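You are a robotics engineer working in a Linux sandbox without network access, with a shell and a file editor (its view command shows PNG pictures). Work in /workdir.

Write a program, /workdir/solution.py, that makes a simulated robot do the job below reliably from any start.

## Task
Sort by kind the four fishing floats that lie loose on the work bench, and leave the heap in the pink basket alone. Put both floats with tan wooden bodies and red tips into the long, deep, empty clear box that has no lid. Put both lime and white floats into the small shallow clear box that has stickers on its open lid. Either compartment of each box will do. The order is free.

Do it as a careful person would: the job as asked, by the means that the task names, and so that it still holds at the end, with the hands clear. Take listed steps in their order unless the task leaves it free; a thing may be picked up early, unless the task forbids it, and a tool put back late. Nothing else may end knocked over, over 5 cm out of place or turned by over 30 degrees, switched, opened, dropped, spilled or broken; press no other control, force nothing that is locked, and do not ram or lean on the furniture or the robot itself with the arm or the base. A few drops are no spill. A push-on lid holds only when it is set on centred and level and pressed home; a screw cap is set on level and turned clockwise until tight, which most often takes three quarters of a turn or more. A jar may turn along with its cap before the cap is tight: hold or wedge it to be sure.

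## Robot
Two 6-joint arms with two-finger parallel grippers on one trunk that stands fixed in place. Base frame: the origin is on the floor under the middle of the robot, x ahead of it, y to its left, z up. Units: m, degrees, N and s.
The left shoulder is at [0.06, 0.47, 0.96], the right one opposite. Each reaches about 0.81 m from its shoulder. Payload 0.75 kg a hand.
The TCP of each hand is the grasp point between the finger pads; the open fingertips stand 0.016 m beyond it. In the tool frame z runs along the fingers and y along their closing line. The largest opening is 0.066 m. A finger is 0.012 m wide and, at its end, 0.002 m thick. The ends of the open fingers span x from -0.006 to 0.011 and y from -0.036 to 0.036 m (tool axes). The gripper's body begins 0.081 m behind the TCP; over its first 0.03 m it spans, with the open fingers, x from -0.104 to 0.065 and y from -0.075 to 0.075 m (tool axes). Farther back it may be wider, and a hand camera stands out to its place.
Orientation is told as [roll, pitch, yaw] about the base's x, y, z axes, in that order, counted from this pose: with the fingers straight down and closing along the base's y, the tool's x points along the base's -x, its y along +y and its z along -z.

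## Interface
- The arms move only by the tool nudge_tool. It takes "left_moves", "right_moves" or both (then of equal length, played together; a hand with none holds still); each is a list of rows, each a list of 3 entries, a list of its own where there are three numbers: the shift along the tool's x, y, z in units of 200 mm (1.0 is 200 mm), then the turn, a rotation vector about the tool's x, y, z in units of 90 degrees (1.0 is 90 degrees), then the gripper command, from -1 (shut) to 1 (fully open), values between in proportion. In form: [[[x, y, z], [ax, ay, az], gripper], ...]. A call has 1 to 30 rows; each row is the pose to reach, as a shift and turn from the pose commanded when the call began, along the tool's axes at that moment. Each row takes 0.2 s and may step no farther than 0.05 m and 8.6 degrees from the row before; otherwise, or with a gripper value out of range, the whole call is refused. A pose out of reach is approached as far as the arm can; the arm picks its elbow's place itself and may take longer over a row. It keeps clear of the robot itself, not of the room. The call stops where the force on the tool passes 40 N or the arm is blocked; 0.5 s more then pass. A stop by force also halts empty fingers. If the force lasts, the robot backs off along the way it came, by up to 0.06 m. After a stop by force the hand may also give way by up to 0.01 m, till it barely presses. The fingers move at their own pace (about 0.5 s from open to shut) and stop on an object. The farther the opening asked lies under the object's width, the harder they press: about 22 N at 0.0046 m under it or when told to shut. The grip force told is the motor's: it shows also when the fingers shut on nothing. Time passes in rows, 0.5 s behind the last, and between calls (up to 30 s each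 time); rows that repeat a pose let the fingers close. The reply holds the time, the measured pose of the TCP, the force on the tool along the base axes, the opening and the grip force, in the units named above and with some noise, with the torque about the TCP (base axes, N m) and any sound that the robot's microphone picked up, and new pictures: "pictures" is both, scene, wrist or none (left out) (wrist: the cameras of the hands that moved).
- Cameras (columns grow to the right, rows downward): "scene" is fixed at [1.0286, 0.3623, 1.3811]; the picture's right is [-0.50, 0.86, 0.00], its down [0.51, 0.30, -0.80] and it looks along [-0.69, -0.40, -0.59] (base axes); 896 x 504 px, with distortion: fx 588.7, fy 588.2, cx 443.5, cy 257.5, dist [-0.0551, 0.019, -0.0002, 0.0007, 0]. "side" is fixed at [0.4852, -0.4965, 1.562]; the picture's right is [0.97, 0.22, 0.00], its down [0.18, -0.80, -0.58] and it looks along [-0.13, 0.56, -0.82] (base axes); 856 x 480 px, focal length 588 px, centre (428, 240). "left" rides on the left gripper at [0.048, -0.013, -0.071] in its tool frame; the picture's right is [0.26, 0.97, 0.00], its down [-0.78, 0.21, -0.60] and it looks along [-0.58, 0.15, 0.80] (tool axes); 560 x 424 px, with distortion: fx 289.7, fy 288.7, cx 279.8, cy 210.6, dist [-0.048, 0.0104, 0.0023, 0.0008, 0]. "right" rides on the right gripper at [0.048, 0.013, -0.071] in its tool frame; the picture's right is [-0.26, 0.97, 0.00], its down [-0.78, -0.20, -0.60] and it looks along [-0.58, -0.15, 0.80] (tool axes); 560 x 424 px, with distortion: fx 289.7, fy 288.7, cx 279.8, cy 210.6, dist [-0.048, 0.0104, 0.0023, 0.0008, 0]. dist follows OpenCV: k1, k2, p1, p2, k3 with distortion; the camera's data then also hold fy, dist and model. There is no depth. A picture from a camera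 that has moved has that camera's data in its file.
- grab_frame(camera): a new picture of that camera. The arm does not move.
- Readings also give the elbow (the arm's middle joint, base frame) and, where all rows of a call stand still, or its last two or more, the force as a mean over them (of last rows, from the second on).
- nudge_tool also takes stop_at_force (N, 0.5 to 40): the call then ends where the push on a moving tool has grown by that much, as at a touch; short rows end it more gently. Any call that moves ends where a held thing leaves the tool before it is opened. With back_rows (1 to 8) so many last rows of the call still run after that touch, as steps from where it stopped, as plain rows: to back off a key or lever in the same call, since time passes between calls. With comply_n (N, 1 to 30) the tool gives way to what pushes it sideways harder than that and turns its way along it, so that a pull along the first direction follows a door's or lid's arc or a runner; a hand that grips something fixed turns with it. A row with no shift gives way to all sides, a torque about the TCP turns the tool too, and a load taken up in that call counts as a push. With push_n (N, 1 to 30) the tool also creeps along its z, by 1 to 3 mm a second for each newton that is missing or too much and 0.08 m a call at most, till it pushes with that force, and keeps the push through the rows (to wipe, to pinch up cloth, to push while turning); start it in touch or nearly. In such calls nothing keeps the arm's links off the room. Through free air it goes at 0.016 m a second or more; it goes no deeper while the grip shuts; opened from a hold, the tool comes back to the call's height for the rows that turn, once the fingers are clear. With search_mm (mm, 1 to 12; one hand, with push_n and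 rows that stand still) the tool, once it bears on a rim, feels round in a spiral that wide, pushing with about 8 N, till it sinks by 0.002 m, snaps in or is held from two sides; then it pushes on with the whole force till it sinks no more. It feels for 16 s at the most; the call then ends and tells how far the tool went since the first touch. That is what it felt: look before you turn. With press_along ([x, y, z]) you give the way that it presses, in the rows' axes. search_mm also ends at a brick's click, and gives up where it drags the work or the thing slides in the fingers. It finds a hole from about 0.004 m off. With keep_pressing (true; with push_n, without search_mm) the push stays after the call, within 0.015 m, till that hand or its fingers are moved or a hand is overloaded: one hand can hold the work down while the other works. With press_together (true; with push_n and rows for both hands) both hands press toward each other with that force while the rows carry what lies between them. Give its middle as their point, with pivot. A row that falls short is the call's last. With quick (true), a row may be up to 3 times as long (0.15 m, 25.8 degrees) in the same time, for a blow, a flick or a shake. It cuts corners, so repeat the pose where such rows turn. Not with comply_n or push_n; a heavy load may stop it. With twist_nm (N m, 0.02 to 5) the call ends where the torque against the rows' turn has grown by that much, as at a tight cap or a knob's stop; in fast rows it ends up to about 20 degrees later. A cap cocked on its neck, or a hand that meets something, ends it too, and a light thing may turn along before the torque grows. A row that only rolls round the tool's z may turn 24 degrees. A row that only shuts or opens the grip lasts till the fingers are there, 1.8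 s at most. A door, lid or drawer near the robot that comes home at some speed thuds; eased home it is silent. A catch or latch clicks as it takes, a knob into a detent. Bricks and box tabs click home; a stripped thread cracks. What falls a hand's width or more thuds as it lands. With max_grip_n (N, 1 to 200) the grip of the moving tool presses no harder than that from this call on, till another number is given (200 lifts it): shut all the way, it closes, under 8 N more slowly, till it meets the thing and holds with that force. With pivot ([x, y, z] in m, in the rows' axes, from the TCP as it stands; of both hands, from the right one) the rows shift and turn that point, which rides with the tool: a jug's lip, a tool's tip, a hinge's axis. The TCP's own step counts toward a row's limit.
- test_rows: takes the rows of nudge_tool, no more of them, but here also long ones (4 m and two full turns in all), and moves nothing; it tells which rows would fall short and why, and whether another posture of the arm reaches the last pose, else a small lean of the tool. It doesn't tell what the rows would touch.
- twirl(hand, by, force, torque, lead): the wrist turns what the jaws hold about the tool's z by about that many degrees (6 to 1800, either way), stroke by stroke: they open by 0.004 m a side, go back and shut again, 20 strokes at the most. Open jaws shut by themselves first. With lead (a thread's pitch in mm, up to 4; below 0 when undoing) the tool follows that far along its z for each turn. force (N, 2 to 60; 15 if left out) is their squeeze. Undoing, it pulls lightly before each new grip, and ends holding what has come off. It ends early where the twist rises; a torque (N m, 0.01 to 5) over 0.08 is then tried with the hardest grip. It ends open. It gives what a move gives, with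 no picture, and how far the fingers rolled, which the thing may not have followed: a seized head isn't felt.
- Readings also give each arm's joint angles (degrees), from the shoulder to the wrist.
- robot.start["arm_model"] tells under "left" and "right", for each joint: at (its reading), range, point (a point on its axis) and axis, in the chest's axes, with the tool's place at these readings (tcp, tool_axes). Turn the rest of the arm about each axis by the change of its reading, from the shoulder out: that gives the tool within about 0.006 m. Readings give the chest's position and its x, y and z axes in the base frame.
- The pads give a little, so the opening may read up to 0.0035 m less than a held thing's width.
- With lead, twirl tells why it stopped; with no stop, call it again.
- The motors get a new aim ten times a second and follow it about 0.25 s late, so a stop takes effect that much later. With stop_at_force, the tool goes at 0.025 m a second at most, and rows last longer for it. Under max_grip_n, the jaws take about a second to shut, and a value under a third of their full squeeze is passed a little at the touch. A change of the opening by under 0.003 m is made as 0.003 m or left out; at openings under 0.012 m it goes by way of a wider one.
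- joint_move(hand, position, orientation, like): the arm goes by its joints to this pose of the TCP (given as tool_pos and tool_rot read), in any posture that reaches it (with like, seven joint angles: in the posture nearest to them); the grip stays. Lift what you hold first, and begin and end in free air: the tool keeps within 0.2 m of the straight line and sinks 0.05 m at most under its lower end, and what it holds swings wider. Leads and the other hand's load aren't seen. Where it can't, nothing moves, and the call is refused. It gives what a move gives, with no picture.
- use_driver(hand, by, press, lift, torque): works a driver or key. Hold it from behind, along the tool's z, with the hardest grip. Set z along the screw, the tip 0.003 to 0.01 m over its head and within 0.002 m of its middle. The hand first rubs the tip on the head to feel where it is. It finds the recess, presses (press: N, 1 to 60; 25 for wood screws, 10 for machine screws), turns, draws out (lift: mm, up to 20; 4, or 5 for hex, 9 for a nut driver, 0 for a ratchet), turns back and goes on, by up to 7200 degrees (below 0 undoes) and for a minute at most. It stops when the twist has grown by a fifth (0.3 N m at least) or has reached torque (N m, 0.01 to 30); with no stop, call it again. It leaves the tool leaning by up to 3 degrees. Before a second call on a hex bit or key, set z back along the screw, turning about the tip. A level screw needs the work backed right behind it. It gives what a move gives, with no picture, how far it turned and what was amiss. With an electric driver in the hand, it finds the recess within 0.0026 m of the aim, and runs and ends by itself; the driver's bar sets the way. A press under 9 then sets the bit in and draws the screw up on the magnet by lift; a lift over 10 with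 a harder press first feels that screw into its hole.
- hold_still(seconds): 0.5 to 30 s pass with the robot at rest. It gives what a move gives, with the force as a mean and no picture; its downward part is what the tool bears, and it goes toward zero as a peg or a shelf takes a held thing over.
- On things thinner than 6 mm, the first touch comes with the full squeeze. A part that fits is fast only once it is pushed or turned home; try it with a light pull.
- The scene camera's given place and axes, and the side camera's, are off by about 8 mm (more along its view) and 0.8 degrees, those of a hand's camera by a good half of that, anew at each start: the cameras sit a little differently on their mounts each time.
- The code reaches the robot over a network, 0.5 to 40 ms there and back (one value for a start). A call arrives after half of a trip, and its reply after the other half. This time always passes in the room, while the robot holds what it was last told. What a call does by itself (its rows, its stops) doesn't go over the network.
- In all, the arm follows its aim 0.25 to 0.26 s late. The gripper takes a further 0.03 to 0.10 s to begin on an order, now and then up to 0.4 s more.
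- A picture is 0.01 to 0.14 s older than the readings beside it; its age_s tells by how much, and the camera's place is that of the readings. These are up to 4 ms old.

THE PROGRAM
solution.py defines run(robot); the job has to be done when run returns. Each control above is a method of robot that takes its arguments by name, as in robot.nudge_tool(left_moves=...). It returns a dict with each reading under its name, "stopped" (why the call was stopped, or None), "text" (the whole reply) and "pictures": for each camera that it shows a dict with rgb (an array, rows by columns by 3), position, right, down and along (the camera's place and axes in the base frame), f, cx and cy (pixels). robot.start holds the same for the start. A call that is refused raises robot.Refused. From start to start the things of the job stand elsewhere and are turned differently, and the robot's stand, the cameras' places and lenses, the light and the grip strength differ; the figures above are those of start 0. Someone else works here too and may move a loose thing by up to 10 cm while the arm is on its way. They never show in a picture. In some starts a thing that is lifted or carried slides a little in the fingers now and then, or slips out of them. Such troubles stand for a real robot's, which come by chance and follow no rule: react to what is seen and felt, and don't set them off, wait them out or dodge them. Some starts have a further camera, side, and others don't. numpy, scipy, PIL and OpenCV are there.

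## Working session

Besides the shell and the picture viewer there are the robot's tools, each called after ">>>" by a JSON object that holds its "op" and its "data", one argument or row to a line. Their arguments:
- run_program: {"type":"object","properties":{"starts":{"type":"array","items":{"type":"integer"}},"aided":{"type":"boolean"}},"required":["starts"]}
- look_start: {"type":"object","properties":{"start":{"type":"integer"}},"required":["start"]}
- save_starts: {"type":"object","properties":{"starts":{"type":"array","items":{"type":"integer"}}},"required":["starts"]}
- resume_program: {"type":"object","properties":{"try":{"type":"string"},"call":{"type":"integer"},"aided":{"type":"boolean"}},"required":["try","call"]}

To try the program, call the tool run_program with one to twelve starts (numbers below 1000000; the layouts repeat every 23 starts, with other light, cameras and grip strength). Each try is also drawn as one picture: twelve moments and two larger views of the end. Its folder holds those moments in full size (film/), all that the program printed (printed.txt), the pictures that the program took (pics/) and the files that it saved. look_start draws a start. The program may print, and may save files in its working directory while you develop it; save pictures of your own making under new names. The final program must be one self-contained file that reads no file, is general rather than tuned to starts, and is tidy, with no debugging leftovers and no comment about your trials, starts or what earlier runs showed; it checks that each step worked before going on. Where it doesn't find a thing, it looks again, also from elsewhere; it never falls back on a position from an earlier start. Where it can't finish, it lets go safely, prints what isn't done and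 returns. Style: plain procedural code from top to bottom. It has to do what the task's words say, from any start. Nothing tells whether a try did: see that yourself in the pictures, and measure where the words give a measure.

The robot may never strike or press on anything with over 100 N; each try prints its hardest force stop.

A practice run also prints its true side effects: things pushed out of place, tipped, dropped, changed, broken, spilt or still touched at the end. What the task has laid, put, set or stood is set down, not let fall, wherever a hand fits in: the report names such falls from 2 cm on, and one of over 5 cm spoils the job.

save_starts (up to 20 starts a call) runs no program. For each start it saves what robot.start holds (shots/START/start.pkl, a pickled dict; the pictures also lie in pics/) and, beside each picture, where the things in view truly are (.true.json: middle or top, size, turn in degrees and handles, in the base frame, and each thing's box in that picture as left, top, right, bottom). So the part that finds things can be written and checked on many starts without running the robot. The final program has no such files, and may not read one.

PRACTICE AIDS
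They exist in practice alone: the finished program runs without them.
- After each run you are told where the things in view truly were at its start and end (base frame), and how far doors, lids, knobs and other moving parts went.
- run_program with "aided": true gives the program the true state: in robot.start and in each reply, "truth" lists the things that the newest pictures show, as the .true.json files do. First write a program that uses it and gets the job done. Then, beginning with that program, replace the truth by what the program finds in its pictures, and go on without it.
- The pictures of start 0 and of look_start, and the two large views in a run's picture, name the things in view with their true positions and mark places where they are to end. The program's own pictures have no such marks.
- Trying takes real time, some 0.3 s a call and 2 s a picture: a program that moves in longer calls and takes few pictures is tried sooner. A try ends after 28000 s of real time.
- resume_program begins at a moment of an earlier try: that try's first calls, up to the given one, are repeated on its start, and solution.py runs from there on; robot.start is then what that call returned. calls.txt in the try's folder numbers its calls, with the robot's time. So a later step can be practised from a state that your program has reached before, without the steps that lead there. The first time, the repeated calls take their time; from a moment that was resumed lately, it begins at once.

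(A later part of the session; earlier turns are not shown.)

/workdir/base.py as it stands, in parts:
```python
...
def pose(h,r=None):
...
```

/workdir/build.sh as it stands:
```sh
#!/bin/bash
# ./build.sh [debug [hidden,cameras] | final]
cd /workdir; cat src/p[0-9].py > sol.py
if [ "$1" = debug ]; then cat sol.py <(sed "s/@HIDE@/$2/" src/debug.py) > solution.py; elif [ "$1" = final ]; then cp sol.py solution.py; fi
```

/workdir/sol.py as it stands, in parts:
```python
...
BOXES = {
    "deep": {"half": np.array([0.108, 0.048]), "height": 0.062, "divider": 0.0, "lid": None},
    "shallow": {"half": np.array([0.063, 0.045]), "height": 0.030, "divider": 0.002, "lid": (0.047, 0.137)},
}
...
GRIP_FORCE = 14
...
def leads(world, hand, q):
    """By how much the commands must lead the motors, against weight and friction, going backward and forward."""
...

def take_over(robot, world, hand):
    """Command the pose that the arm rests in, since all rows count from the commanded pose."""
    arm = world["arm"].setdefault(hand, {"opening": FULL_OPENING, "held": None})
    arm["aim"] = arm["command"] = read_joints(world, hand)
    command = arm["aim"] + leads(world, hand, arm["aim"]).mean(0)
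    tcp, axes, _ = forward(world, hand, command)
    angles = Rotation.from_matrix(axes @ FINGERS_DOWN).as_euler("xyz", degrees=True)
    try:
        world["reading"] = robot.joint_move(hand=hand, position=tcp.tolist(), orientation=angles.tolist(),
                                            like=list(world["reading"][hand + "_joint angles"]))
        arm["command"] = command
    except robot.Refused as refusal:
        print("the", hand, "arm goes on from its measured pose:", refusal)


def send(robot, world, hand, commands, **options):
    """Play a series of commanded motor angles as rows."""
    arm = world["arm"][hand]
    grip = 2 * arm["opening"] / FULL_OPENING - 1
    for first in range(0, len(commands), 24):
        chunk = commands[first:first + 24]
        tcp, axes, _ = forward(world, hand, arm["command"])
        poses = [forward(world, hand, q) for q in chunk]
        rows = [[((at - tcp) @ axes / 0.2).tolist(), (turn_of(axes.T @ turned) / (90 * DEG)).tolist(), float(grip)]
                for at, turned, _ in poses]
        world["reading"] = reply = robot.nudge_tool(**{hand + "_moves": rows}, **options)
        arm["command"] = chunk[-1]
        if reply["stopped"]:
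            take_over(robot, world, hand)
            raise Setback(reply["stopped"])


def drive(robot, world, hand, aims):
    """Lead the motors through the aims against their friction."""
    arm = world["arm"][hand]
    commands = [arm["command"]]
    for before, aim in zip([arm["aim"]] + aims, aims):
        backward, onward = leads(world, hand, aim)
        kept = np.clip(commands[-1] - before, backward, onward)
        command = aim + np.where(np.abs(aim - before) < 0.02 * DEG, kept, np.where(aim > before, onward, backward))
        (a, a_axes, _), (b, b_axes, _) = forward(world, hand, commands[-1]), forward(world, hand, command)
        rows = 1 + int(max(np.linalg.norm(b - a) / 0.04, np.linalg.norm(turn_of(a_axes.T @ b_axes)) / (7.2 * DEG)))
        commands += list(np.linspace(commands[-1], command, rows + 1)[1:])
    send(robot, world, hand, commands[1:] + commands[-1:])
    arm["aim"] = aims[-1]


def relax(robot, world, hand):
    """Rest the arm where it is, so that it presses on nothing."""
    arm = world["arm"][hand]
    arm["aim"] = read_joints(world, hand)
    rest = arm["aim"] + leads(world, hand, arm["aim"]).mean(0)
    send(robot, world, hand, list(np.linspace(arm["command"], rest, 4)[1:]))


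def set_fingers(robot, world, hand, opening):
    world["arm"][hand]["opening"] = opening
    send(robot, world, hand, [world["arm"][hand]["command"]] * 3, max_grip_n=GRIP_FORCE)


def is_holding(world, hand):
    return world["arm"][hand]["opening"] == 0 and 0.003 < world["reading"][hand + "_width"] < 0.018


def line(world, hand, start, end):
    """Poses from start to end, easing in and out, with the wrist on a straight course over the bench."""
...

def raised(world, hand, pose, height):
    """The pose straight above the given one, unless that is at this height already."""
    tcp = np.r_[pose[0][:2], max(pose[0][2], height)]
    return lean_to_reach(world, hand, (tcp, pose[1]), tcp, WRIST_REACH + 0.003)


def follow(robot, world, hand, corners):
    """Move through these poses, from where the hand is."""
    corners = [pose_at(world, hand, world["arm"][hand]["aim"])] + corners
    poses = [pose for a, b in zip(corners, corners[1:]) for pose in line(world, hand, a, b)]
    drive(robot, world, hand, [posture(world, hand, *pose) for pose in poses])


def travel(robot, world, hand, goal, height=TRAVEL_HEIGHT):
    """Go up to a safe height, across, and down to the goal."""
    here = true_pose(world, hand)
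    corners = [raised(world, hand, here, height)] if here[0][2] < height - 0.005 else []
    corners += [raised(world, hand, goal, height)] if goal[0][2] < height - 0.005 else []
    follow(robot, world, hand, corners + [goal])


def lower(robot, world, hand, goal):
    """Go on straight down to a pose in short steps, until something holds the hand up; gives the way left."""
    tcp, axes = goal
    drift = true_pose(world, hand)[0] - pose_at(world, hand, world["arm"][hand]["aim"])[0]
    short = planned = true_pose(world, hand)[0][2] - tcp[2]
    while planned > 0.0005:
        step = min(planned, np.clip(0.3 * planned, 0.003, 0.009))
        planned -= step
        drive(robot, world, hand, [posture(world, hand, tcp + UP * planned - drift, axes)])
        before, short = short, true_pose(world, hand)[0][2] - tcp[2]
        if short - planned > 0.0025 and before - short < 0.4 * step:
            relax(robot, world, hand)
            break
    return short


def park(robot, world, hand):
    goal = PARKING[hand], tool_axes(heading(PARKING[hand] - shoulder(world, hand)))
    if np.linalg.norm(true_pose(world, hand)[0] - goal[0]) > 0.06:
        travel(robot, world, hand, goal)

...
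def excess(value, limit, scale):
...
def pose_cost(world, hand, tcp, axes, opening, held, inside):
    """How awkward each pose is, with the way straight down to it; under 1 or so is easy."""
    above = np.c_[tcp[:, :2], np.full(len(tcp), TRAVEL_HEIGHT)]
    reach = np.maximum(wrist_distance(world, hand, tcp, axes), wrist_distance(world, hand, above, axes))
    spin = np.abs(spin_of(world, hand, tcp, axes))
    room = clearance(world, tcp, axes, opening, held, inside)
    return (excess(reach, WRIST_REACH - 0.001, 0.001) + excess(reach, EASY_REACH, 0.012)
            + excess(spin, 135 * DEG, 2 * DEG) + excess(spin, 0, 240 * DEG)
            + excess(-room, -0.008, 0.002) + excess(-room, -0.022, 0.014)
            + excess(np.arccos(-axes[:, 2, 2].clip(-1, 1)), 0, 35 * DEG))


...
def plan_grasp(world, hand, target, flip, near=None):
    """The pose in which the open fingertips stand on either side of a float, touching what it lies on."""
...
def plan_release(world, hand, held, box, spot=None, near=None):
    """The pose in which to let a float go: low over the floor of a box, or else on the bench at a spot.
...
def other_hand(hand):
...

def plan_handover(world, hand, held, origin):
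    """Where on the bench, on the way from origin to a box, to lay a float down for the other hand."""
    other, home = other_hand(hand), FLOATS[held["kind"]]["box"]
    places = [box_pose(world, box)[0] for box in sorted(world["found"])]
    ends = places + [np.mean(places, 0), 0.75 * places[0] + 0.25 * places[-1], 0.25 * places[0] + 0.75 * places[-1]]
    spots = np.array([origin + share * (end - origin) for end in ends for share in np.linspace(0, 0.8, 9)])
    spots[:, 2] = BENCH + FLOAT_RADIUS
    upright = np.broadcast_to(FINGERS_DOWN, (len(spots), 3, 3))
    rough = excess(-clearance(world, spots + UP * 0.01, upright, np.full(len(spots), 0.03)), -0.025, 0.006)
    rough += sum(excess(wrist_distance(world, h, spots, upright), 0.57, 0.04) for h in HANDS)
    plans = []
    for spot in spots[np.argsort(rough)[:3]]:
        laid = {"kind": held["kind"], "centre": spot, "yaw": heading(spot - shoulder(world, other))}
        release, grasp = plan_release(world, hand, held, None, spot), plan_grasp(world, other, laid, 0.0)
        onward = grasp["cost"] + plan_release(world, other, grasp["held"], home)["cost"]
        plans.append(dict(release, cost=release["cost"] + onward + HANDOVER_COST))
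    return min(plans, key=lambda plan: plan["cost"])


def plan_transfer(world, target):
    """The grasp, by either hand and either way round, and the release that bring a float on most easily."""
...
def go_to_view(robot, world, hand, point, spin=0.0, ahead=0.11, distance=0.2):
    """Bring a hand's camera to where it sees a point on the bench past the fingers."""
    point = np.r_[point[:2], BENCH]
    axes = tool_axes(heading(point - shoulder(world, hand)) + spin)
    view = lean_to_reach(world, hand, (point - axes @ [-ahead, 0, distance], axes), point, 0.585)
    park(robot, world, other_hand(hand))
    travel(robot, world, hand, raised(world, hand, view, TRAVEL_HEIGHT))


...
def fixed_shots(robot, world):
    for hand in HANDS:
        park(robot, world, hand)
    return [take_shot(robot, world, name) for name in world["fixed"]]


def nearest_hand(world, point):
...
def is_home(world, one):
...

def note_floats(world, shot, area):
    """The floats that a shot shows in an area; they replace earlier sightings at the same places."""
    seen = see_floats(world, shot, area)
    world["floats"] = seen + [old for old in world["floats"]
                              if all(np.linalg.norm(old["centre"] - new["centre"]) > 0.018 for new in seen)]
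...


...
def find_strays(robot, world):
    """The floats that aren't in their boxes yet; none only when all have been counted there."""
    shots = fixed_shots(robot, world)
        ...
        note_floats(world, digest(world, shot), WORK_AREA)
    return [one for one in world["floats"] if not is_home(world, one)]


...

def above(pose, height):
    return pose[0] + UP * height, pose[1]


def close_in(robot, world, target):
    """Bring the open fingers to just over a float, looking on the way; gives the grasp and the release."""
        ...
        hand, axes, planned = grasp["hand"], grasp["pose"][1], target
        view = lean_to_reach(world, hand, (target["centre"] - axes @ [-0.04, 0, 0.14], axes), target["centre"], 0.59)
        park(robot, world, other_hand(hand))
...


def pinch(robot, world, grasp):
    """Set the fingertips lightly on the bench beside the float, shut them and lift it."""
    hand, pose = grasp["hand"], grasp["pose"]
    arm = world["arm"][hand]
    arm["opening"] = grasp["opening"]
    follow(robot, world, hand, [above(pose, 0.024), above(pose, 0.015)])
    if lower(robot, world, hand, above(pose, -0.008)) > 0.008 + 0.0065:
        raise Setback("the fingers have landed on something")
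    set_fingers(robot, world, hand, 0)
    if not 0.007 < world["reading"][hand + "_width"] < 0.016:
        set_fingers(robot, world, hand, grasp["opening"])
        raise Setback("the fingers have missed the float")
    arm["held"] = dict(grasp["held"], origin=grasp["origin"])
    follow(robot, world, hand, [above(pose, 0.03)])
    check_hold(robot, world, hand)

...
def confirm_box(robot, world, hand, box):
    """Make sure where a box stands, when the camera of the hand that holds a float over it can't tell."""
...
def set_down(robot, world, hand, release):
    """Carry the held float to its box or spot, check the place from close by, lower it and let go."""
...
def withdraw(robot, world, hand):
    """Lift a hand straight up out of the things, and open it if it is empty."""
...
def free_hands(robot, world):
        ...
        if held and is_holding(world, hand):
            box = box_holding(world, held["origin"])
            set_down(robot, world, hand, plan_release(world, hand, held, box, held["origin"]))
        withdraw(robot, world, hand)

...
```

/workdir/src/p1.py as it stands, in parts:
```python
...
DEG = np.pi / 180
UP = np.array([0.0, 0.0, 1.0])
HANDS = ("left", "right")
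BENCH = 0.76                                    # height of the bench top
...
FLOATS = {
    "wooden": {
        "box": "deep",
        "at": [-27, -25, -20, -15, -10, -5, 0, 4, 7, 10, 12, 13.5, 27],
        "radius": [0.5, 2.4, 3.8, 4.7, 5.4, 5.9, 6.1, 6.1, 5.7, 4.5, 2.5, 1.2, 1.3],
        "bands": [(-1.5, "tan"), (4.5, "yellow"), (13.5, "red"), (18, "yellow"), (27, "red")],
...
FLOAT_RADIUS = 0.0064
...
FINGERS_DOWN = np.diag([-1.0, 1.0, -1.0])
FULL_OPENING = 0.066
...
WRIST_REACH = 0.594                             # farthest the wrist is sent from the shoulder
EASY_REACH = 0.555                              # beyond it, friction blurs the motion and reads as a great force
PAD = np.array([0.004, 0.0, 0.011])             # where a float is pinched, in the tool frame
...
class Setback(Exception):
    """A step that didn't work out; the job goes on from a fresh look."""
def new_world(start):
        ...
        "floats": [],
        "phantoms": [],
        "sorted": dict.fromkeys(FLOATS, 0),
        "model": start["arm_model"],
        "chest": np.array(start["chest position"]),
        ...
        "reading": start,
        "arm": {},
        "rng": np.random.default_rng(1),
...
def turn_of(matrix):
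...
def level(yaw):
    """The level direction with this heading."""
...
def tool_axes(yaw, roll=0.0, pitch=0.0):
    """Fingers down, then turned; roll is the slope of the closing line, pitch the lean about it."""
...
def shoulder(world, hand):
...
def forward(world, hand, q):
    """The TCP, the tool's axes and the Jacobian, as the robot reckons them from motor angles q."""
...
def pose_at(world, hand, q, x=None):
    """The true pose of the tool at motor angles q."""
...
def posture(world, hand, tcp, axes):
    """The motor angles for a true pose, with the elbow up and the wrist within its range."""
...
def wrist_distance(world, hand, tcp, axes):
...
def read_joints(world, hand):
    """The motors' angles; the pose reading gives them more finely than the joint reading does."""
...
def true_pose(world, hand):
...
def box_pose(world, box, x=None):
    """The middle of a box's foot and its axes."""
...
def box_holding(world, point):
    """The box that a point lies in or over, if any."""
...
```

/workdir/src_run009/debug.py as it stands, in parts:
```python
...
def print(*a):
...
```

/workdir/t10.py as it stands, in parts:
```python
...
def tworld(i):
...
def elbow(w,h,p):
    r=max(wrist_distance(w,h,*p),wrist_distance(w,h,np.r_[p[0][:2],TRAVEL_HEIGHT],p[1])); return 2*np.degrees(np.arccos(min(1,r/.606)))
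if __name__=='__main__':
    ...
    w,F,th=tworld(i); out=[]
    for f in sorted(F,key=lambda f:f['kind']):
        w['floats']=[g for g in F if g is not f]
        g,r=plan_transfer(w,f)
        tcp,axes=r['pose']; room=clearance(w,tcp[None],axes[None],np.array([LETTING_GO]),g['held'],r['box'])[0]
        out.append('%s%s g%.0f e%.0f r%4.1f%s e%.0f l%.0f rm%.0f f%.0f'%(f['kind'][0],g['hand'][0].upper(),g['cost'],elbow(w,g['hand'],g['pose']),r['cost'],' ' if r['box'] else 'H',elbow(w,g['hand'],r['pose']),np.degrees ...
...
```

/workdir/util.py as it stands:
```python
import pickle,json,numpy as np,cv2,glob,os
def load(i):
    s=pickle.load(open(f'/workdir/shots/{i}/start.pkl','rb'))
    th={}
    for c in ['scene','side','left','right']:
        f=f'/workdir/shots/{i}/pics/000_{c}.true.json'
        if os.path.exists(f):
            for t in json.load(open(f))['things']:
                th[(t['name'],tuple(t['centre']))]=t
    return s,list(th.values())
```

```bash
cd /workdir && cat > ed.py <<'E'
def sub(f,a,b):
    f='/workdir/src/'+f+'.py'; s=open(f).read(); assert s.count(a)==1,(f,s.count(a),a); open(f,'w').write(s.replace(a,b))
def cut(f,a,b,new):
    f='/workdir/src/'+f+'.py'; s=open(f).read(); i=s.index(a); j=s.index(b,i); open(f,'w').write(s[:i]+new+s[j:])
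E
python - <<'E'
from ed import *
sub('p4','excess(reach, EASY_REACH, 0.012)','excess(reach, EASY_REACH, 0.02)')
cut('p3','def take_over(','def send(','''def take_over(robot, world):
    """Command the poses that the arms rest in, since all rows count from the commanded poses."""
    for hand in HANDS:
        arm = world["arm"][hand]
        arm["aim"] = arm["command"] = read_joints(world, hand)
        command = arm["aim"] + leads(world, hand, arm["aim"]).mean(0)
        tcp, axes, _ = forward(world, hand, command)
        angles = Rotation.from_matrix(axes @ FINGERS_DOWN).as_euler("xyz", degrees=True)
        try:
            world["reading"] = robot.joint_move(hand=hand, position=tcp.tolist(), orientation=angles.tolist(),
                                                like=list(world["reading"][hand + "_joint angles"]))
            arm["command"] = command
        except robot.Refused as refusal:
            print("the", hand, "arm goes on from its measured pose:", refusal)


''')
cut('p3','def send(','def relax(','''def send(robot, world, hand, commands, **options):
    """Play a series of commanded motor angles as rows; gives why they were stopped, if they were."""
    arm = world["arm"][hand]
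    grip = 2 * arm["opening"] / FULL_OPENING - 1
    for first in range(0, len(commands), 24):
        chunk = commands[first:first + 24]
        tcp, axes, _ = forward(world, hand, arm["command"])
        poses = [forward(world, hand, q) for q in chunk]
        rows = [[((at - tcp) @ axes / 0.2).tolist(), (turn_of(axes.T @ turned) / (90 * DEG)).tolist(), float(grip)]
                for at, turned, _ in poses]
        world["reading"] = reply = robot.nudge_tool(**{hand + "_moves": rows}, **options)
        arm["command"] = chunk[-1]
        if reply["stopped"]:
            take_over(robot, world)
            return reply["stopped"]
    return None


def commands_for(world, hand, aims):
    """The commands that lead the motors through the aims against their friction, slowly at a stretched elbow."""
    arm = world["arm"][hand]
    commands = [arm["command"]]
    for before, aim in zip([arm["aim"]] + aims, aims):
        backward, onward = leads(world, hand, aim)
        kept = np.clip(commands[-1] - before, backward, onward)
        command = aim + np.where(np.abs(aim - before) < 0.02 * DEG, kept, np.where(aim > before, onward, backward))
        (a, a_axes, _), (b, b_axes, _) = forward(world, hand, commands[-1]), forward(world, hand, command)
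        flexing = abs(command[2] - commands[-1][2]) * (min(aim[2], before[2]) < 41 * DEG)
        rows = 1 + int(max(np.linalg.norm(b - a) / 0.04, np.linalg.norm(turn_of(a_axes.T @ b_axes)) / (7.2 * DEG),
                           flexing / (0.8 * DEG)))
        commands += list(np.linspace(commands[-1], command, rows + 1)[1:])
    return commands[1:] + commands[-1:]


def drive(robot, world, hand, aims):
    """Move through these motor angles. On a stretched arm friction alone may trip the force limit; then it goes on."""
    arm = world["arm"][hand]
    for _ in range(5):
        stopped = send(robot, world, hand, commands_for(world, hand, aims))
        if not stopped:
            arm["aim"] = aims[-1]
            return
        if "force" not in stopped or wrist_distance(world, hand, *true_pose(world, hand)) < EASY_REACH:
            break
        nearest = np.abs(np.array(aims) - arm["aim"]).sum(1).argmin()
        aims = aims[min(nearest + 1, len(aims) - 1):]
    raise Setback(stopped)


''')
cut('p3','def follow(','def travel(','''def follow(robot, world, hand, corners):
    """Move through these poses, from where the hand is."""
    corners = [pose_at(world, hand, world["arm"][hand]["aim"])] + corners
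    poses = [pose for a, b in zip(corners, corners[1:]) for pose in line(world, hand, a, b)]
    drive(robot, world, hand, [posture(world, hand, *pose) for pose in poses])
    if np.linalg.norm(true_pose(world, hand)[0] - pose_at(world, hand, world["arm"][hand]["aim"])[0]) > 0.012:
        take_over(robot, world)
        raise Setback(f"the {hand} hand hasn't got to where it was sent")


''')
cut('p3','def lower(','def park(','''def lower(robot, world, hand, goal):
    """Go on straight down to a pose in short steps, until something holds the hand up; gives the way left."""
    short = true_pose(world, hand)[0][2] - goal[0][2]
    planned = pose_at(world, hand, world["arm"][hand]["aim"])[0][2] - goal[0][2]
    while planned > 0.0005:
        step = min(planned, np.clip(0.3 * planned, 0.0025, 0.009))
        planned -= step
        drive(robot, world, hand, [posture(world, hand, *above(goal, planned))])
        before, short = short, true_pose(world, hand)[0][2] - goal[0][2]
        if short - planned > 0.004 and before - short < 0.4 * step:
            relax(robot, world, hand)
            break
    return short


''')
sub('p3','def raised(','''def above(pose, height):
    return pose[0] + UP * height, pose[1]


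def raised(''')
sub('p5','''def above(pose, height):
    return pose[0] + UP * height, pose[1]


''','')
sub('p1','"arm": {},','"arm": {hand: {"opening": FULL_OPENING, "held": None} for hand in HANDS},')
sub('p5','''    for hand in HANDS:
        take_over(robot, world, hand)
''','''    take_over(robot, world)
''')
sub('p5','axes), point, 0.585)','axes), point, EASY_REACH)')
sub('p5','''target["centre"], 0.59)''','''target["centre"], EASY_REACH)''')
E
grep -n "send(" src/*.py; python - <<'E'
import pickle,glob,re
S=set()
for f in glob.glob('/workdir/runs/*/log.pkl'):
    try: L=pickle.load(open(f,'rb'))
    except Exception as e: continue
    for x in L:
        if isinstance(x[2],dict) and x[2].get('stopped'): S.add(re.sub(r'\d+','N',x[2]['stopped']))
for s in S: print(s)
E
```

```text
src/p3.py:26:def send(robot, world, hand, commands, **options):
src/p3.py:64:        stopped = send(robot, world, hand, commands_for(world, hand, aims))
src/p3.py:80:    send(robot, world, hand, list(np.linspace(arm["command"], rest, 4)[1:]))
src/p3.py:85:    send(robot, world, hand, [world["arm"][hand]["command"]] * 3, max_grip_n=GRIP_FORCE)
stopped in row N (right hand): the force on the tool passed its limit at N N (the readings are from after the stop); the commanded pose is now the measured one
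stopped in row N (left hand): the force on the tool passed its limit at N N (the readings are from after the stop); the commanded pose is now the measured one
```

```bash
cd /workdir && python - <<'E'
from ed import *
cut('p3','def set_fingers(','def is_holding(','''def set_fingers(robot, world, hand, opening):
    arm = world["arm"][hand]
    arm["opening"] = opening
    if all(send(robot, world, hand, [arm["command"]] * 3, max_grip_n=GRIP_FORCE) for _ in range(3)):
        raise Setback(f"the {hand} fingers keep being stopped")


''')
E
./build.sh; cat > t25.py <<'E'
import sys
from t10 import *
import sol
np.set_printoptions(suppress=True,precision=3,linewidth=200)
for i in map(int,sys.argv[1:]):
    w,F,th=tworld(i)
    print(i,{b:w['x'][w['slot'][b]]/[1,1,DEG] for b in BOXES},[(f['kind'][0],f['centre'][:2],round(f['yaw']/DEG)) for f in F])
    for f in F:
        if f['kind']!='lime' or f['centre'][1]<0.02: continue
        w['floats']=[g for g in F if g is not f]
        for h in HANDS:
            for flip in (0,np.pi):
                g=plan_grasp(w,h,f,flip); 
                if g['cost']>40: print(h,flip>0,'g %.0f'%g['cost']); continue
                r=plan_release(w,h,g['held'],'shallow'); H=plan_handover(w,h,g['held'],f['centre'])
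                print(h,flip>0,'g %.1f direct %.1f handover %.1f'%(g['cost'],r['cost'],H['cost']),H['spot'])
E
OMP_NUM_THREADS=1 python t25.py 10 22 7 19
```

```text
10 {'deep': array([   0.658,    0.12 , -135.   ]), 'shallow': array([ 0.545, -0.112, 14.   ])} [('w', array([0.596, 0.226]), -116), ('w', array([0.514, 0.168]), -87), ('l', array([0.512, 0.062]), -11), ('l', array([ 0.331, -0.012]), -32)]
left False g 1.4 direct 18.6 handover 32.3 [0.512 0.062 0.766]
left True g 2.1 direct 34.9 handover 32.1 [0.512 0.062 0.766]
right False g 20.2 direct 2.0 handover 32.8 [0.512 0.062 0.766]
right True g 23.8 direct 2.1 handover 31.3 [0.512 0.062 0.766]
22 {'deep': array([ 0.595,  0.046, 44.   ]), 'shallow': array([ 0.489, -0.182, 99.   ])} [('w', array([0.638, 0.255]), 83), ('w', array([0.589, 0.197]), -35), ('l', array([0.478, 0.109]), 140), ('l', array([ 0.33 , -0.013]), 156)]
left False g 6.3 direct 22.6 handover 15.9 [0.478 0.109 0.766]
left True g 0.0 direct 25.8 handover 15.7 [0.478 0.109 0.766]
right False g 58
right True g 55
7 {'deep': array([   0.658,    0.12 , -135.   ]), 'shallow': array([   0.507,   -0.133, -134.   ])} [('w', array([0.632, 0.333]), 172), ('w', array([0.611, 0.249]), 27), ('l', array([0.521, 0.049]), -34), ('l', array([0.379, 0.056]), 113)]
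left False g 2.1 direct 16.4 handover 13.7 [0.518 0.013 0.766]
left True g 4.3 direct 38.9 handover 13.7 [0.518 0.013 0.766]
right False g 19.0 direct 2.1 handover 27.3 [ 0.517 -0.005  0.766]
right True g 24.7 direct 1.9 handover 26.4 [ 0.517 -0.005  0.766]
left False g 2.3 direct 16.7 handover 9.5 [0.404 0.018 0.766]
left True g 0.0 direct 26.8 handover 9.4 [0.391 0.037 0.766]
right False g 1.8 direct 1.7 handover 24.3 [ 0.417 -0.     0.766]
right True g 1.8 direct 1.7 handover 24.4 [ 0.417 -0.     0.766]
19 {'deep': array([   0.676,    0.141, -132.   ]), 'shallow': array([ 0.56 , -0.136, 40.   ])} [('w', array([0.604, 0.278]), -136), ('w', array([0.482, 0.178]), -142), ('l', array([0.419, 0.111]), -34), ('l', array([0.375, 0.06 ]), -144)]
left False g 0.0 direct 54.2 handover 11.4 [0.447 0.062 0.766]
left True g 3.2 direct 81.2 handover 11.4 [0.461 0.037 0.766]
right False g 27.3 direct 1.9 handover 62.0 [0.461 0.037 0.766]
right True g 18.1 direct 1.6 handover 62.6 [0.461 0.037 0.766]
left False g 0.1 direct 56.0 handover 10.0 [0.394 0.041 0.766]
left True g 0.1 direct 81.1 handover 9.9 [0.394 0.041 0.766]
right False g 2.1 direct 2.0 handover 62.1 [0.412 0.021 0.766]
right True g 0.9 direct 1.9 handover 62.1 [0.412 0.021 0.766]
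```

View /workdir/shots/10/pics/000_scene.png

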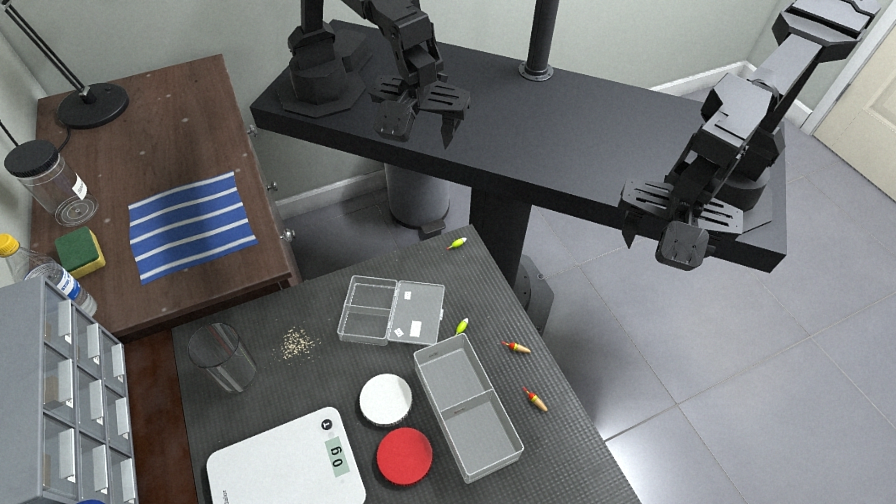

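```bash
cd /workdir && python - <<'E'
from ed import *
cut('p4','def plan_handover(','    upright = ','''def plan_handover(world, hand, held, origin):
    """Where to lay a float down for the other hand: between the places that are known to be on the bench."""
    other, home = other_hand(hand), FLOATS[held["kind"]]["box"]
    places = np.array([origin] + world["picked at"] + [box_pose(world, box)[0] for box in sorted(world["found"])])
    spots = world["rng"].dirichlet(np.full(len(places), 0.4), 300) @ places
    spots[:, 2] = BENCH + FLOAT_RADIUS
''')
sub('p4','''    rough += sum(excess(wrist_distance(world, h, spots, upright), 0.57, 0.04) for h in HANDS)
''','''    rough += sum(excess(wrist_distance(world, h, spots, upright), EASY_REACH, 0.04) for h in HANDS)
    rough += excess(np.linalg.norm(spots - origin, axis=1), 0, 0.1)
''')
sub('p1','''        "phantoms": [],
''','''        "phantoms": [],
        "picked at": [],
''')
sub('p5','''    arm["held"] = dict(grasp["held"], origin=grasp["origin"])
''','''    arm["held"] = grasp["held"]
    world["picked at"].append(grasp["origin"])
''')
sub('p5','''            box = box_holding(world, held["origin"])
            set_down(robot, world, hand, plan_release(world, hand, held, box, held["origin"]))
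''','''            origin = world["picked at"][-1]
            set_down(robot, world, hand, plan_release(world, hand, held, box_holding(world, origin), origin))
''')
sub('p5','''def note_floats(''','''def remoteness(world, one):
    """How far a float lies from the arm that serves its box."""
    hand = nearest_hand(world, box_pose(world, FLOATS[one["kind"]]["box"])[0])
    return np.linalg.norm(one["centre"] - shoulder(world, hand))


def note_floats(''')
sub('p5','''    return [one for one in world["floats"] if not is_home(world, one)]
''','''    return sorted((one for one in world["floats"] if not is_home(world, one)), key=lambda one: remoteness(world, one))
''')
sub('p5','''"""The floats that aren't in their boxes yet; none only when all have been counted there."""''','''"""The floats that aren't in their boxes yet, the easiest first; none only when all are counted there."""''')
sub('p5','''    pinch(robot, world, grasp)
    set_down(robot, world, hand, release)
''','''    pinch(robot, world, grasp)
    try:
        set_down(robot, world, hand, release)
    except Setback as setback:
        if not is_holding(world, hand):
            raise
        print("trying again:", setback)
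        withdraw(robot, world, hand)
        if box:
            confirm_box(robot, world, hand, box)
        set_down(robot, world, hand, release)
''')
E
./build.sh; python - <<'E'
import re
s=open('/workdir/t10.py').read()
s=s.replace("for f in sorted(F,key=lambda f:f['kind']):\n        w['floats']=[g for g in F if g is not f]\n        g,r=plan_transfer(w,f)\n","F.sort(key=lambda f:remoteness(w,f))\n    for k,f in enumerate(F):\n        w['floats']=F[k+1:]\n        g,r=plan_transfer(w,f); w['picked at'].append(f['centre'])\n")
open('/workdir/t10.py','w').write(s)
E
export OMP_NUM_THREADS=1; (python t10.py 0 12 > o1.txt & python t10.py 12 23 > o2.txt; wait); cat o1.txt o2.txt
```

```text
 0 lR g0 e47 r 2.1  e69 l5 rm7 f5 | lR g0 e47 r 2.3  e71 l7 rm8 f9 | wL g1 e46 r 6.4  e28 l31 rm6 f8 | wL g1 e45 r 6.9  e25 l30 rm6 f6
 1 wL g0 e64 r 6.0  e30 l32 rm7 f10 | lR g0 e59 r 2.2  e52 l16 rm7 f5 | lR g0 e47 r 2.2  e47 l6 rm8 f8 | wL g1 e48 r 7.0  e24 l30 rm6 f6
 2 lR g0 e70 r 2.2  e61 l5 rm7 f6 | wL g0 e47 r 6.8  e26 l34 rm7 f8 | wL g0 e43 r 6.1  e30 l33 rm7 f10 | lR g3 e44 r 1.6  e67 l9 rm8 f6
 3 lR g0 e72 r 2.2  e47 l7 rm8 f8 | wL g0 e62 r 5.9  e31 l33 rm7 f10 | lR g0 e47 r 2.3  e52 l4 rm8 f8 | wL g5 e38 r 7.0  e26 l30 rm6 f7
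 4 wL g0 e45 r 6.1  e31 l32 rm7 f11 | lR g0 e46 r 1.9  e50 l6 rm7 f6 | wL g3 e56 r 6.6  e29 l30 rm6 f6 | lR g5 e33 r 1.6  e56 l8 rm7 f5
 5 lR g0 e63 r 2.5  e54 l6 rm7 f9 | wL g0 e61 r 5.9  e33 l34 rm7 f10 | lR g0 e47 r 2.2  e57 l9 rm7 f7 | wL g7 e45 r 6.2  e28 l31 rm7 f10
 6 lR g0 e63 r 2.3  e47 l10 rm8 f9 | wL g0 e47 r 4.2  e37 l31 rm7 f9 | wL g0 e54 r 4.9  e31 l31 rm7 f6 | lR g5 e39 r 1.6  e54 l14 rm8 f6
 7 wL g0 e46 r 8.4  e24 l35 rm6 f10 | wL g1 e44 r 8.3  e27 l34 rm5 f8 | lR g2 e43 r 1.6  e55 l12 rm8 f6 | lL g2 e46 r 9.8H e60 l12 rm58 f2
 8 lR g0 e60 r 2.2  e47 l5 rm7 f8 | wL g0 e57 r 7.3  e28 l34 rm7 f11 | wL g2 e44 r 8.7  e24 l37 rm5 f8 | lR g5 e40 r 1.7  e71 l21 rm8 f4
 9 lR g0 e67 r 2.3  e47 l5 rm7 f8 | wL g0 e47 r 6.1  e32 l33 rm7 f11 | wL g0 e47 r 5.9  e29 l31 rm6 f6 | lL g2 e47 r 3.8  e42 l37 rm7 f9
10 lR g0 e53 r 2.2  e53 l13 rm7 f7 | wL g0 e47 r 7.2  e28 l34 rm7 f11 | wL g2 e36 r 7.4  e25 l35 rm7 f9 | lL g1 e45 r 9.8H e47 l8 rm39 f2
11 wL g0 e51 r 6.0  e30 l32 rm7 f10 | lR g0 e47 r 2.2  e50 l5 rm7 f7 | wL g3 e41 r 7.6  e26 l30 rm6 f9 | lR g3 e43 r 1.7  e50 l8 rm9 f7
12 lR g0 e59 r 2.2  e60 l3 rm7 f7 | wL g0 e47 r 5.2  e33 l34 rm7 f9 | lR g0 e47 r 2.0  e62 l6 rm7 f6 | wL g0 e46 r 5.8  e31 l34 rm7 f9
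13 lR g0 e69 r 2.1  e71 l19 rm7 f5 | wL g0 e45 r 6.8  e32 l33 rm6 f10 | wL g1 e52 r 6.6  e27 l30 rm6 f6 | lR g2 e44 r 1.6  e62 l17 rm8 f4
14 wL g0 e57 r 5.9  e30 l32 rm7 f10 | lR g0 e50 r 2.2  e57 l5 rm8 f8 | wL g1 e45 r 7.9  e26 l32 rm7 f12 | lR g5 e41 r 1.6  e47 l15 rm8 f5
15 wL g0 e101 r 0.4  e75 l5 rm14 f2 | lR g0 e96 r 2.1  e46 l4 rm7 f5 | wL g0 e71 r 0.4  e70 l2 rm15 f2 | lR g0 e58 r 2.3  e65 l13 rm7 f7
16 lR g0 e62 r 2.3  e80 l11 rm8 f8 | wL g0 e58 r 4.7  e34 l31 rm8 f9 | lR g0 e46 r 2.2  e67 l11 rm7 f7 | wL g3 e42 r 6.0  e30 l31 rm7 f10
17 lR g0 e56 r 2.0  e46 l2 rm7 f6 | wL g4 e57 r 7.3  e26 l30 rm6 f8 | lR g1 e45 r 2.1  e49 l5 rm7 f8 | wL g3 e42 r 7.0  e29 l31 rm5 f4
18 wL g0 e65 r 5.9  e31 l33 rm7 f10 | lR g0 e55 r 2.2  e50 l6 rm8 f9 | wL g1 e46 r 6.6  e26 l30 rm6 f5 | lR g1 e45 r 1.6  e51 l5 rm8 f6
19 wL g0 e60 r 8.2  e24 l35 rm7 f11 | wL g1 e44 r 9.1  e24 l34 rm5 f8 | lR g1 e44 r 2.1  e47 l7 rm8 f7 | lL g0 e61 r10.3H e52 l2 rm70 f1
20 wL g1 e63 r 6.0  e29 l32 rm7 f9 | wL g0 e47 r 6.0  e30 l32 rm7 f10 | lR g4 e59 r 1.9  e51 l9 rm7 f5 | lR g2 e43 r 1.8  e62 l7 rm8 f7
21 lR g0 e61 r 2.3  e46 l12 rm7 f8 | wL g0 e47 r16.7  e24 l42 rm3 f11 | wL g2 e44 r17.0  e23 l43 rm3 f12 | lR g8 e32 r 1.7  e51 l17 rm9 f6
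22 lR g0 e53 r 1.9  e58 l1 rm7 f5 | wL g0 e46 r 6.9  e26 l32 rm6 f6 | wL g4 e40 r 8.1  e24 l30 rm5 f3 | lL g0 e47 r 9.2H e46 l3 rm58 f1
```

```bash
cd /workdir && cat > t26.py <<'E'
from t10 import *
w,F,th=tworld(9)
m=w['model']['left']
for k in ('at','range','point','axis'): print(k,np.round(m[k],3).tolist())
print(m['tcp'])
for r in (0.54,0.555,0.565,0.575,0.585,0.594,0.6):
    ax=tool_axes(-0.6,0,0); tcp=shoulder(w,'left')+r*level(np.array(-0.6))+ax[:,2]*0.2
    q=posture(w,'left',tcp,ax); J=forward(w,'left',q)[2]
    print(r,np.round(q/DEG,1),'formula %.1f'%(2*np.degrees(np.arccos(r/.606))), np.round(forward(w,'left',q)[0]-tcp,4))
E
python t26.py; grep "plan_release\|plan_transfer" runs/009_start9/trace.txt | grep deep | cut -c1-100; grep "absorb_box deep" runs/009_start9/trace.txt | tail -2; tail -3 runs/009_start9/trace.txt
```

```text
at [29.3, 4.33, 0.0, 86.89, 0.02, 89.47, 29.22]
range [[-175.0, 175.0], [-104.0, 70.0], [0.0, 0.0], [2.0, 178.0], [-175.0, 175.0], [-105.0, 126.0], [-175.0, 175.0]]
point [[0.06, 0.47, -0.048], [0.06, 0.47, 0.0], [0.06, 0.47, 0.0], [0.132, 0.43, 0.295], [0.306, 0.332, 0.29], [0.393, 0.283, 0.288], [0.392, 0.284, 0.184]]
axis [[0.0, 0.0, -1.0], [0.489, 0.872, 0.0], [0.0, 0.0, 0.0], [0.489, 0.872, 0.0], [-0.872, 0.489, 0.021], [0.489, 0.872, -0.0], [0.011, -0.006, 1.0]]
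[0.391, 0.2842, 0.0885]
0.54 [34.4 52.1 65.1 -0.  62.8 -0. ] formula 54.0 [-0.  0.  0.]
0.555 [34.4 55.4 58.5 -0.  66.2 -0. ] formula 47.3 [-0.  0.  0.]
0.565 [34.4 57.9 53.5 -0.  68.7 -0. ] formula 42.4 [-0.  0. -0.]
0.575 [34.4 60.6 47.9 -0.  71.5 -0. ] formula 36.8 [-0.  0. -0.]
0.585 [34.4 63.9 41.3 -0.  74.8 -0. ] formula 30.3 [-0.  0. -0.]
0.594 [34.4 67.6 33.9 -0.  78.6 -0. ] formula 22.8 [-0.  0.  0.]
0.6 [34.4 70.9 27.1 -0.  82.  -0. ] formula 16.1 [-0.  0.  0.]
[ 51  92.9] plan_transfer left g 0.1 [-1. -0.  1. 33.] r 3.4 deep [ -8.   1.  29. -55. -14.   1.] fa
[ 64 114.6] plan_release r 4.1 deep [ -8.   2.  30. -54. -15.   1.] fall 11 (0.1s)
[ 67 121.7] plan_release r 4.1 deep [ -7.   2.  30. -54. -15.   1.] fall 11 (0.1s)
[126 213.5] plan_transfer left g 0.0 [ 0.  1. -5. 30.] r 4.2 deep [ -9.   7.  30. -46. -13.   5.] fa
[139 234.5] plan_release r 4.3 deep [ -9.   7.  30. -48. -13.   4.] fall 12 (0.1s)
[141 238.7] plan_release r 4.0 deep [-10.   7.  30. -48. -13.   4.] fall 11 (0.1s)
[161 263.5] plan_transfer left g 0.1 [-1. -0.  1. 29.] r 4.0 deep [ -4.  -3.  30. -60. -15.   2.] fa
[174 284.3] plan_release r 4.5 deep [ -4.  -3.  30. -60. -14.   2.] fall 12 (0.1s)
[177 291.5] plan_release r 4.5 deep [ -5.  -3.  30. -60. -14.   1.] fall 12 (0.1s)
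[202 326.3] plan_transfer left g 0.2 [ 1. -0.  1. 31.] r 3.9 deep [ -7.  -2.  30. -60. -15.   2.] fa
[216 350.1] plan_release r 3.4 deep [ -6.  -2.  30. -60. -13.   2.] fall 8 (0.1s)
[219 357.5] plan_release r 2.9 deep [ -7.  -3.  30. -61. -12.   1.] fall 6 (0.1s)
[239 385.4] absorb_box deep [624.2  84.5  44.9] play [-0.3 -0.1  0.   0.  -0.   0. ] (0.0s)
[242 393.6] absorb_box deep [623.9  84.2  44.9] play [ 0.   0.1 -0.3 -0.   0.   0. ] (0.0s)
[243 397.6] left [-0.2  0.1  0.   0.6  0.3  1.1  2.2 -0.8  2.1  7.7 -5.3 -2.6  0.1 -0.2 -0.1]
[243 397.6] right [-0.2 -0.  -0.1  0.8 -1.5 -1.7 -3.9 -4.5  0.8 -6.8  0.4  7.4 -0.2 -0.3  0.3]
[243 397.6] cpu 45
```

```bash
cd /workdir && python - <<'E'
from ed import *
sub('p1','EASY_REACH = 0.555 ','EASY_REACH = 0.57  ')
sub('p4','excess(reach, EASY_REACH, 0.02)','excess(reach, EASY_REACH, 0.011)')
sub('p3','< 41 * DEG','< 45 * DEG')
sub('p3','*true_pose(world, hand)) < EASY_REACH:','*true_pose(world, hand)) < EASY_REACH - 0.03:')
E
sed -i 's/return 2\*np.degrees/return 11.3+2*np.degrees/' t10.py; ./build.sh
export OMP_NUM_THREADS=1; (python t10.py 0 12 > o1.txt & python t10.py 12 23 > o2.txt; wait); cat o1.txt o2.txt
```

```text
 0 lR g0 e55 r 2.2  e76 l4 rm7 f8 | lR g0 e51 r 2.3  e78 l3 rm8 f9 | wL g0 e53 r 5.4  e46 l34 rm6 f9 | wL g1 e50 r 6.2  e44 l33 rm5 f7
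 1 wL g0 e73 r 5.4  e43 l34 rm7 f11 | lR g0 e71 r 2.1  e50 l1 rm7 f5 | lR g0 e51 r 2.2  e59 l8 rm7 f8 | wL g1 e59 r 6.0  e43 l33 rm5 f6
 2 lR g0 e81 r 2.3  e50 l3 rm6 f4 | wL g0 e51 r 6.1  e44 l34 rm7 f12 | wL g0 e52 r 5.5  e45 l34 rm7 f11 | lR g2 e50 r 1.6  e62 l8 rm8 f6
 3 lR g0 e83 r 2.3  e64 l6 rm8 f9 | wL g0 e73 r 5.4  e43 l33 rm7 f11 | lR g0 e51 r 2.2  e76 l5 rm8 f8 | wL g4 e48 r 7.0  e41 l32 rm5 f6
 4 wL g0 e54 r 5.0  e45 l33 rm7 f10 | lR g0 e51 r 2.1  e62 l5 rm7 f7 | wL g3 e67 r 6.8  e39 l30 rm6 f7 | lR g4 e46 r 1.7  e66 l6 rm8 f6
 5 lR g0 e75 r 2.3  e65 l5 rm7 f8 | wL g0 e72 r 5.2  e45 l34 rm7 f11 | lR g0 e51 r 2.2  e68 l8 rm8 f8 | wL g7 e56 r 6.0  e44 l33 rm6 f11
 6 lR g0 e75 r 2.4  e61 l11 rm8 f9 | wL g0 e58 r 3.9  e47 l31 rm8 f10 | wL g0 e65 r 3.7  e46 l30 rm7 f7 | lR g5 e49 r 1.6  e51 l15 rm8 f5
 7 wL g0 e51 r 7.9  e40 l39 rm6 f10 | wL g0 e50 r 8.2  e40 l39 rm5 f9 | lR g1 e50 r 1.5  e66 l10 rm8 f5 | lL g2 e51 r 9.6H e51 l9 rm60 f2
 8 lR g0 e71 r 2.2  e57 l5 rm8 f8 | wL g0 e69 r 6.8  e42 l36 rm7 f11 | wL g1 e50 r 8.6  e41 l33 rm5 f9 | lR g4 e49 r 1.6  e80 l17 rm8 f5
 9 lR g0 e78 r 2.2  e52 l5 rm8 f8 | wL g0 e56 r 5.4  e44 l34 rm7 f11 | wL g0 e51 r 5.3  e44 l34 rm6 f9 | lL g2 e58 r 3.8  e50 l35 rm7 f10
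10 lR g0 e64 r 2.2  e65 l13 rm7 f7 | wL g0 e57 r 6.9  e43 l36 rm6 f12 | wL g1 e47 r 7.1  e43 l36 rm6 f11 | lL g1 e51 r 9.5H e53 l7 rm24 f2
11 wL g0 e61 r 5.4  e43 l34 rm7 f11 | lR g0 e58 r 2.0  e59 l4 rm7 f6 | wL g2 e49 r 7.0  e41 l31 rm5 f5 | lR g3 e49 r 1.6  e66 l11 rm8 f5
12 lR g0 e71 r 2.2  e72 l3 rm7 f7 | wL g0 e57 r 4.8  e45 l34 rm7 f10 | lR g0 e51 r 2.2  e83 l4 rm7 f8 | wL g0 e51 r 5.0  e44 l34 rm6 f8
13 lR g0 e80 r 2.3  e70 l8 rm8 f8 | wL g0 e51 r 5.5  e43 l33 rm6 f9 | wL g1 e63 r 6.2  e43 l33 rm5 f6 | lR g1 e50 r 1.6  e72 l17 rm7 f4
14 wL g0 e67 r 5.4  e43 l34 rm7 f11 | lR g0 e61 r 2.2  e66 l6 rm8 f8 | wL g1 e50 r 6.5  e42 l32 rm5 f5 | lR g4 e49 r 1.5  e76 l13 rm8 f5
15 wL g0 e112 r 0.4  e86 l5 rm14 f2 | lR g0 e108 r 2.1  e57 l4 rm7 f5 | wL g0 e82 r 0.4  e51 l3 rm15 f1 | lR g0 e69 r 2.2  e98 l17 rm7 f6
16 lR g0 e74 r 2.3  e91 l11 rm8 f8 | wL g0 e68 r 3.8  e48 l32 rm7 f10 | lR g0 e51 r 2.3  e82 l14 rm8 f8 | wL g2 e49 r 5.1  e44 l30 rm7 f10
17 lR g0 e67 r 2.0  e54 l4 rm7 f6 | wL g4 e69 r 7.1  e39 l31 rm5 f4 | lR g1 e50 r 1.9  e59 l6 rm8 f7 | wL g3 e49 r 7.9  e41 l33 rm6 f13
18 wL g0 e75 r 5.4  e44 l34 rm7 f11 | lR g0 e66 r 2.2  e62 l6 rm8 f8 | wL g1 e54 r 6.3  e43 l33 rm5 f7 | lR g0 e50 r 1.7  e58 l5 rm8 f6
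19 wL g0 e71 r 8.5  e39 l37 rm6 f12 | wL g0 e50 r 8.8  e38 l35 rm5 f10 | lR g1 e50 r 2.0  e53 l10 rm7 f6 | lL g0 e72 r10.0H e64 l2 rm70 f1
20 wL g1 e75 r 5.4  e43 l33 rm7 f11 | wL g0 e57 r 5.7  e46 l35 rm7 f12 | lR g4 e70 r 1.7  e62 l4 rm7 f3 | lR g1 e50 r 1.7  e75 l14 rm8 f6
21 lR g0 e72 r 2.3  e62 l17 rm7 f7 | wL g0 e51 r17.8  e34 l43 rm3 f13 | wL g1 e50 r17.6  e35 l43 rm3 f13 | lR g8 e46 r 1.7  e57 l15 rm9 f6
22 lR g0 e64 r 1.9  e69 l1 rm7 f5 | wL g0 e51 r 6.4  e44 l34 rm5 f9 | wL g3 e49 r 8.1  e41 l33 rm5 f7 | lL g0 e53 r 9.2H e51 l1 rm36 f1
```

```bash
cd /workdir && ./build.sh debug && python -c "import ast;ast.parse(open('solution.py').read())"
```

```text
(no output)
```

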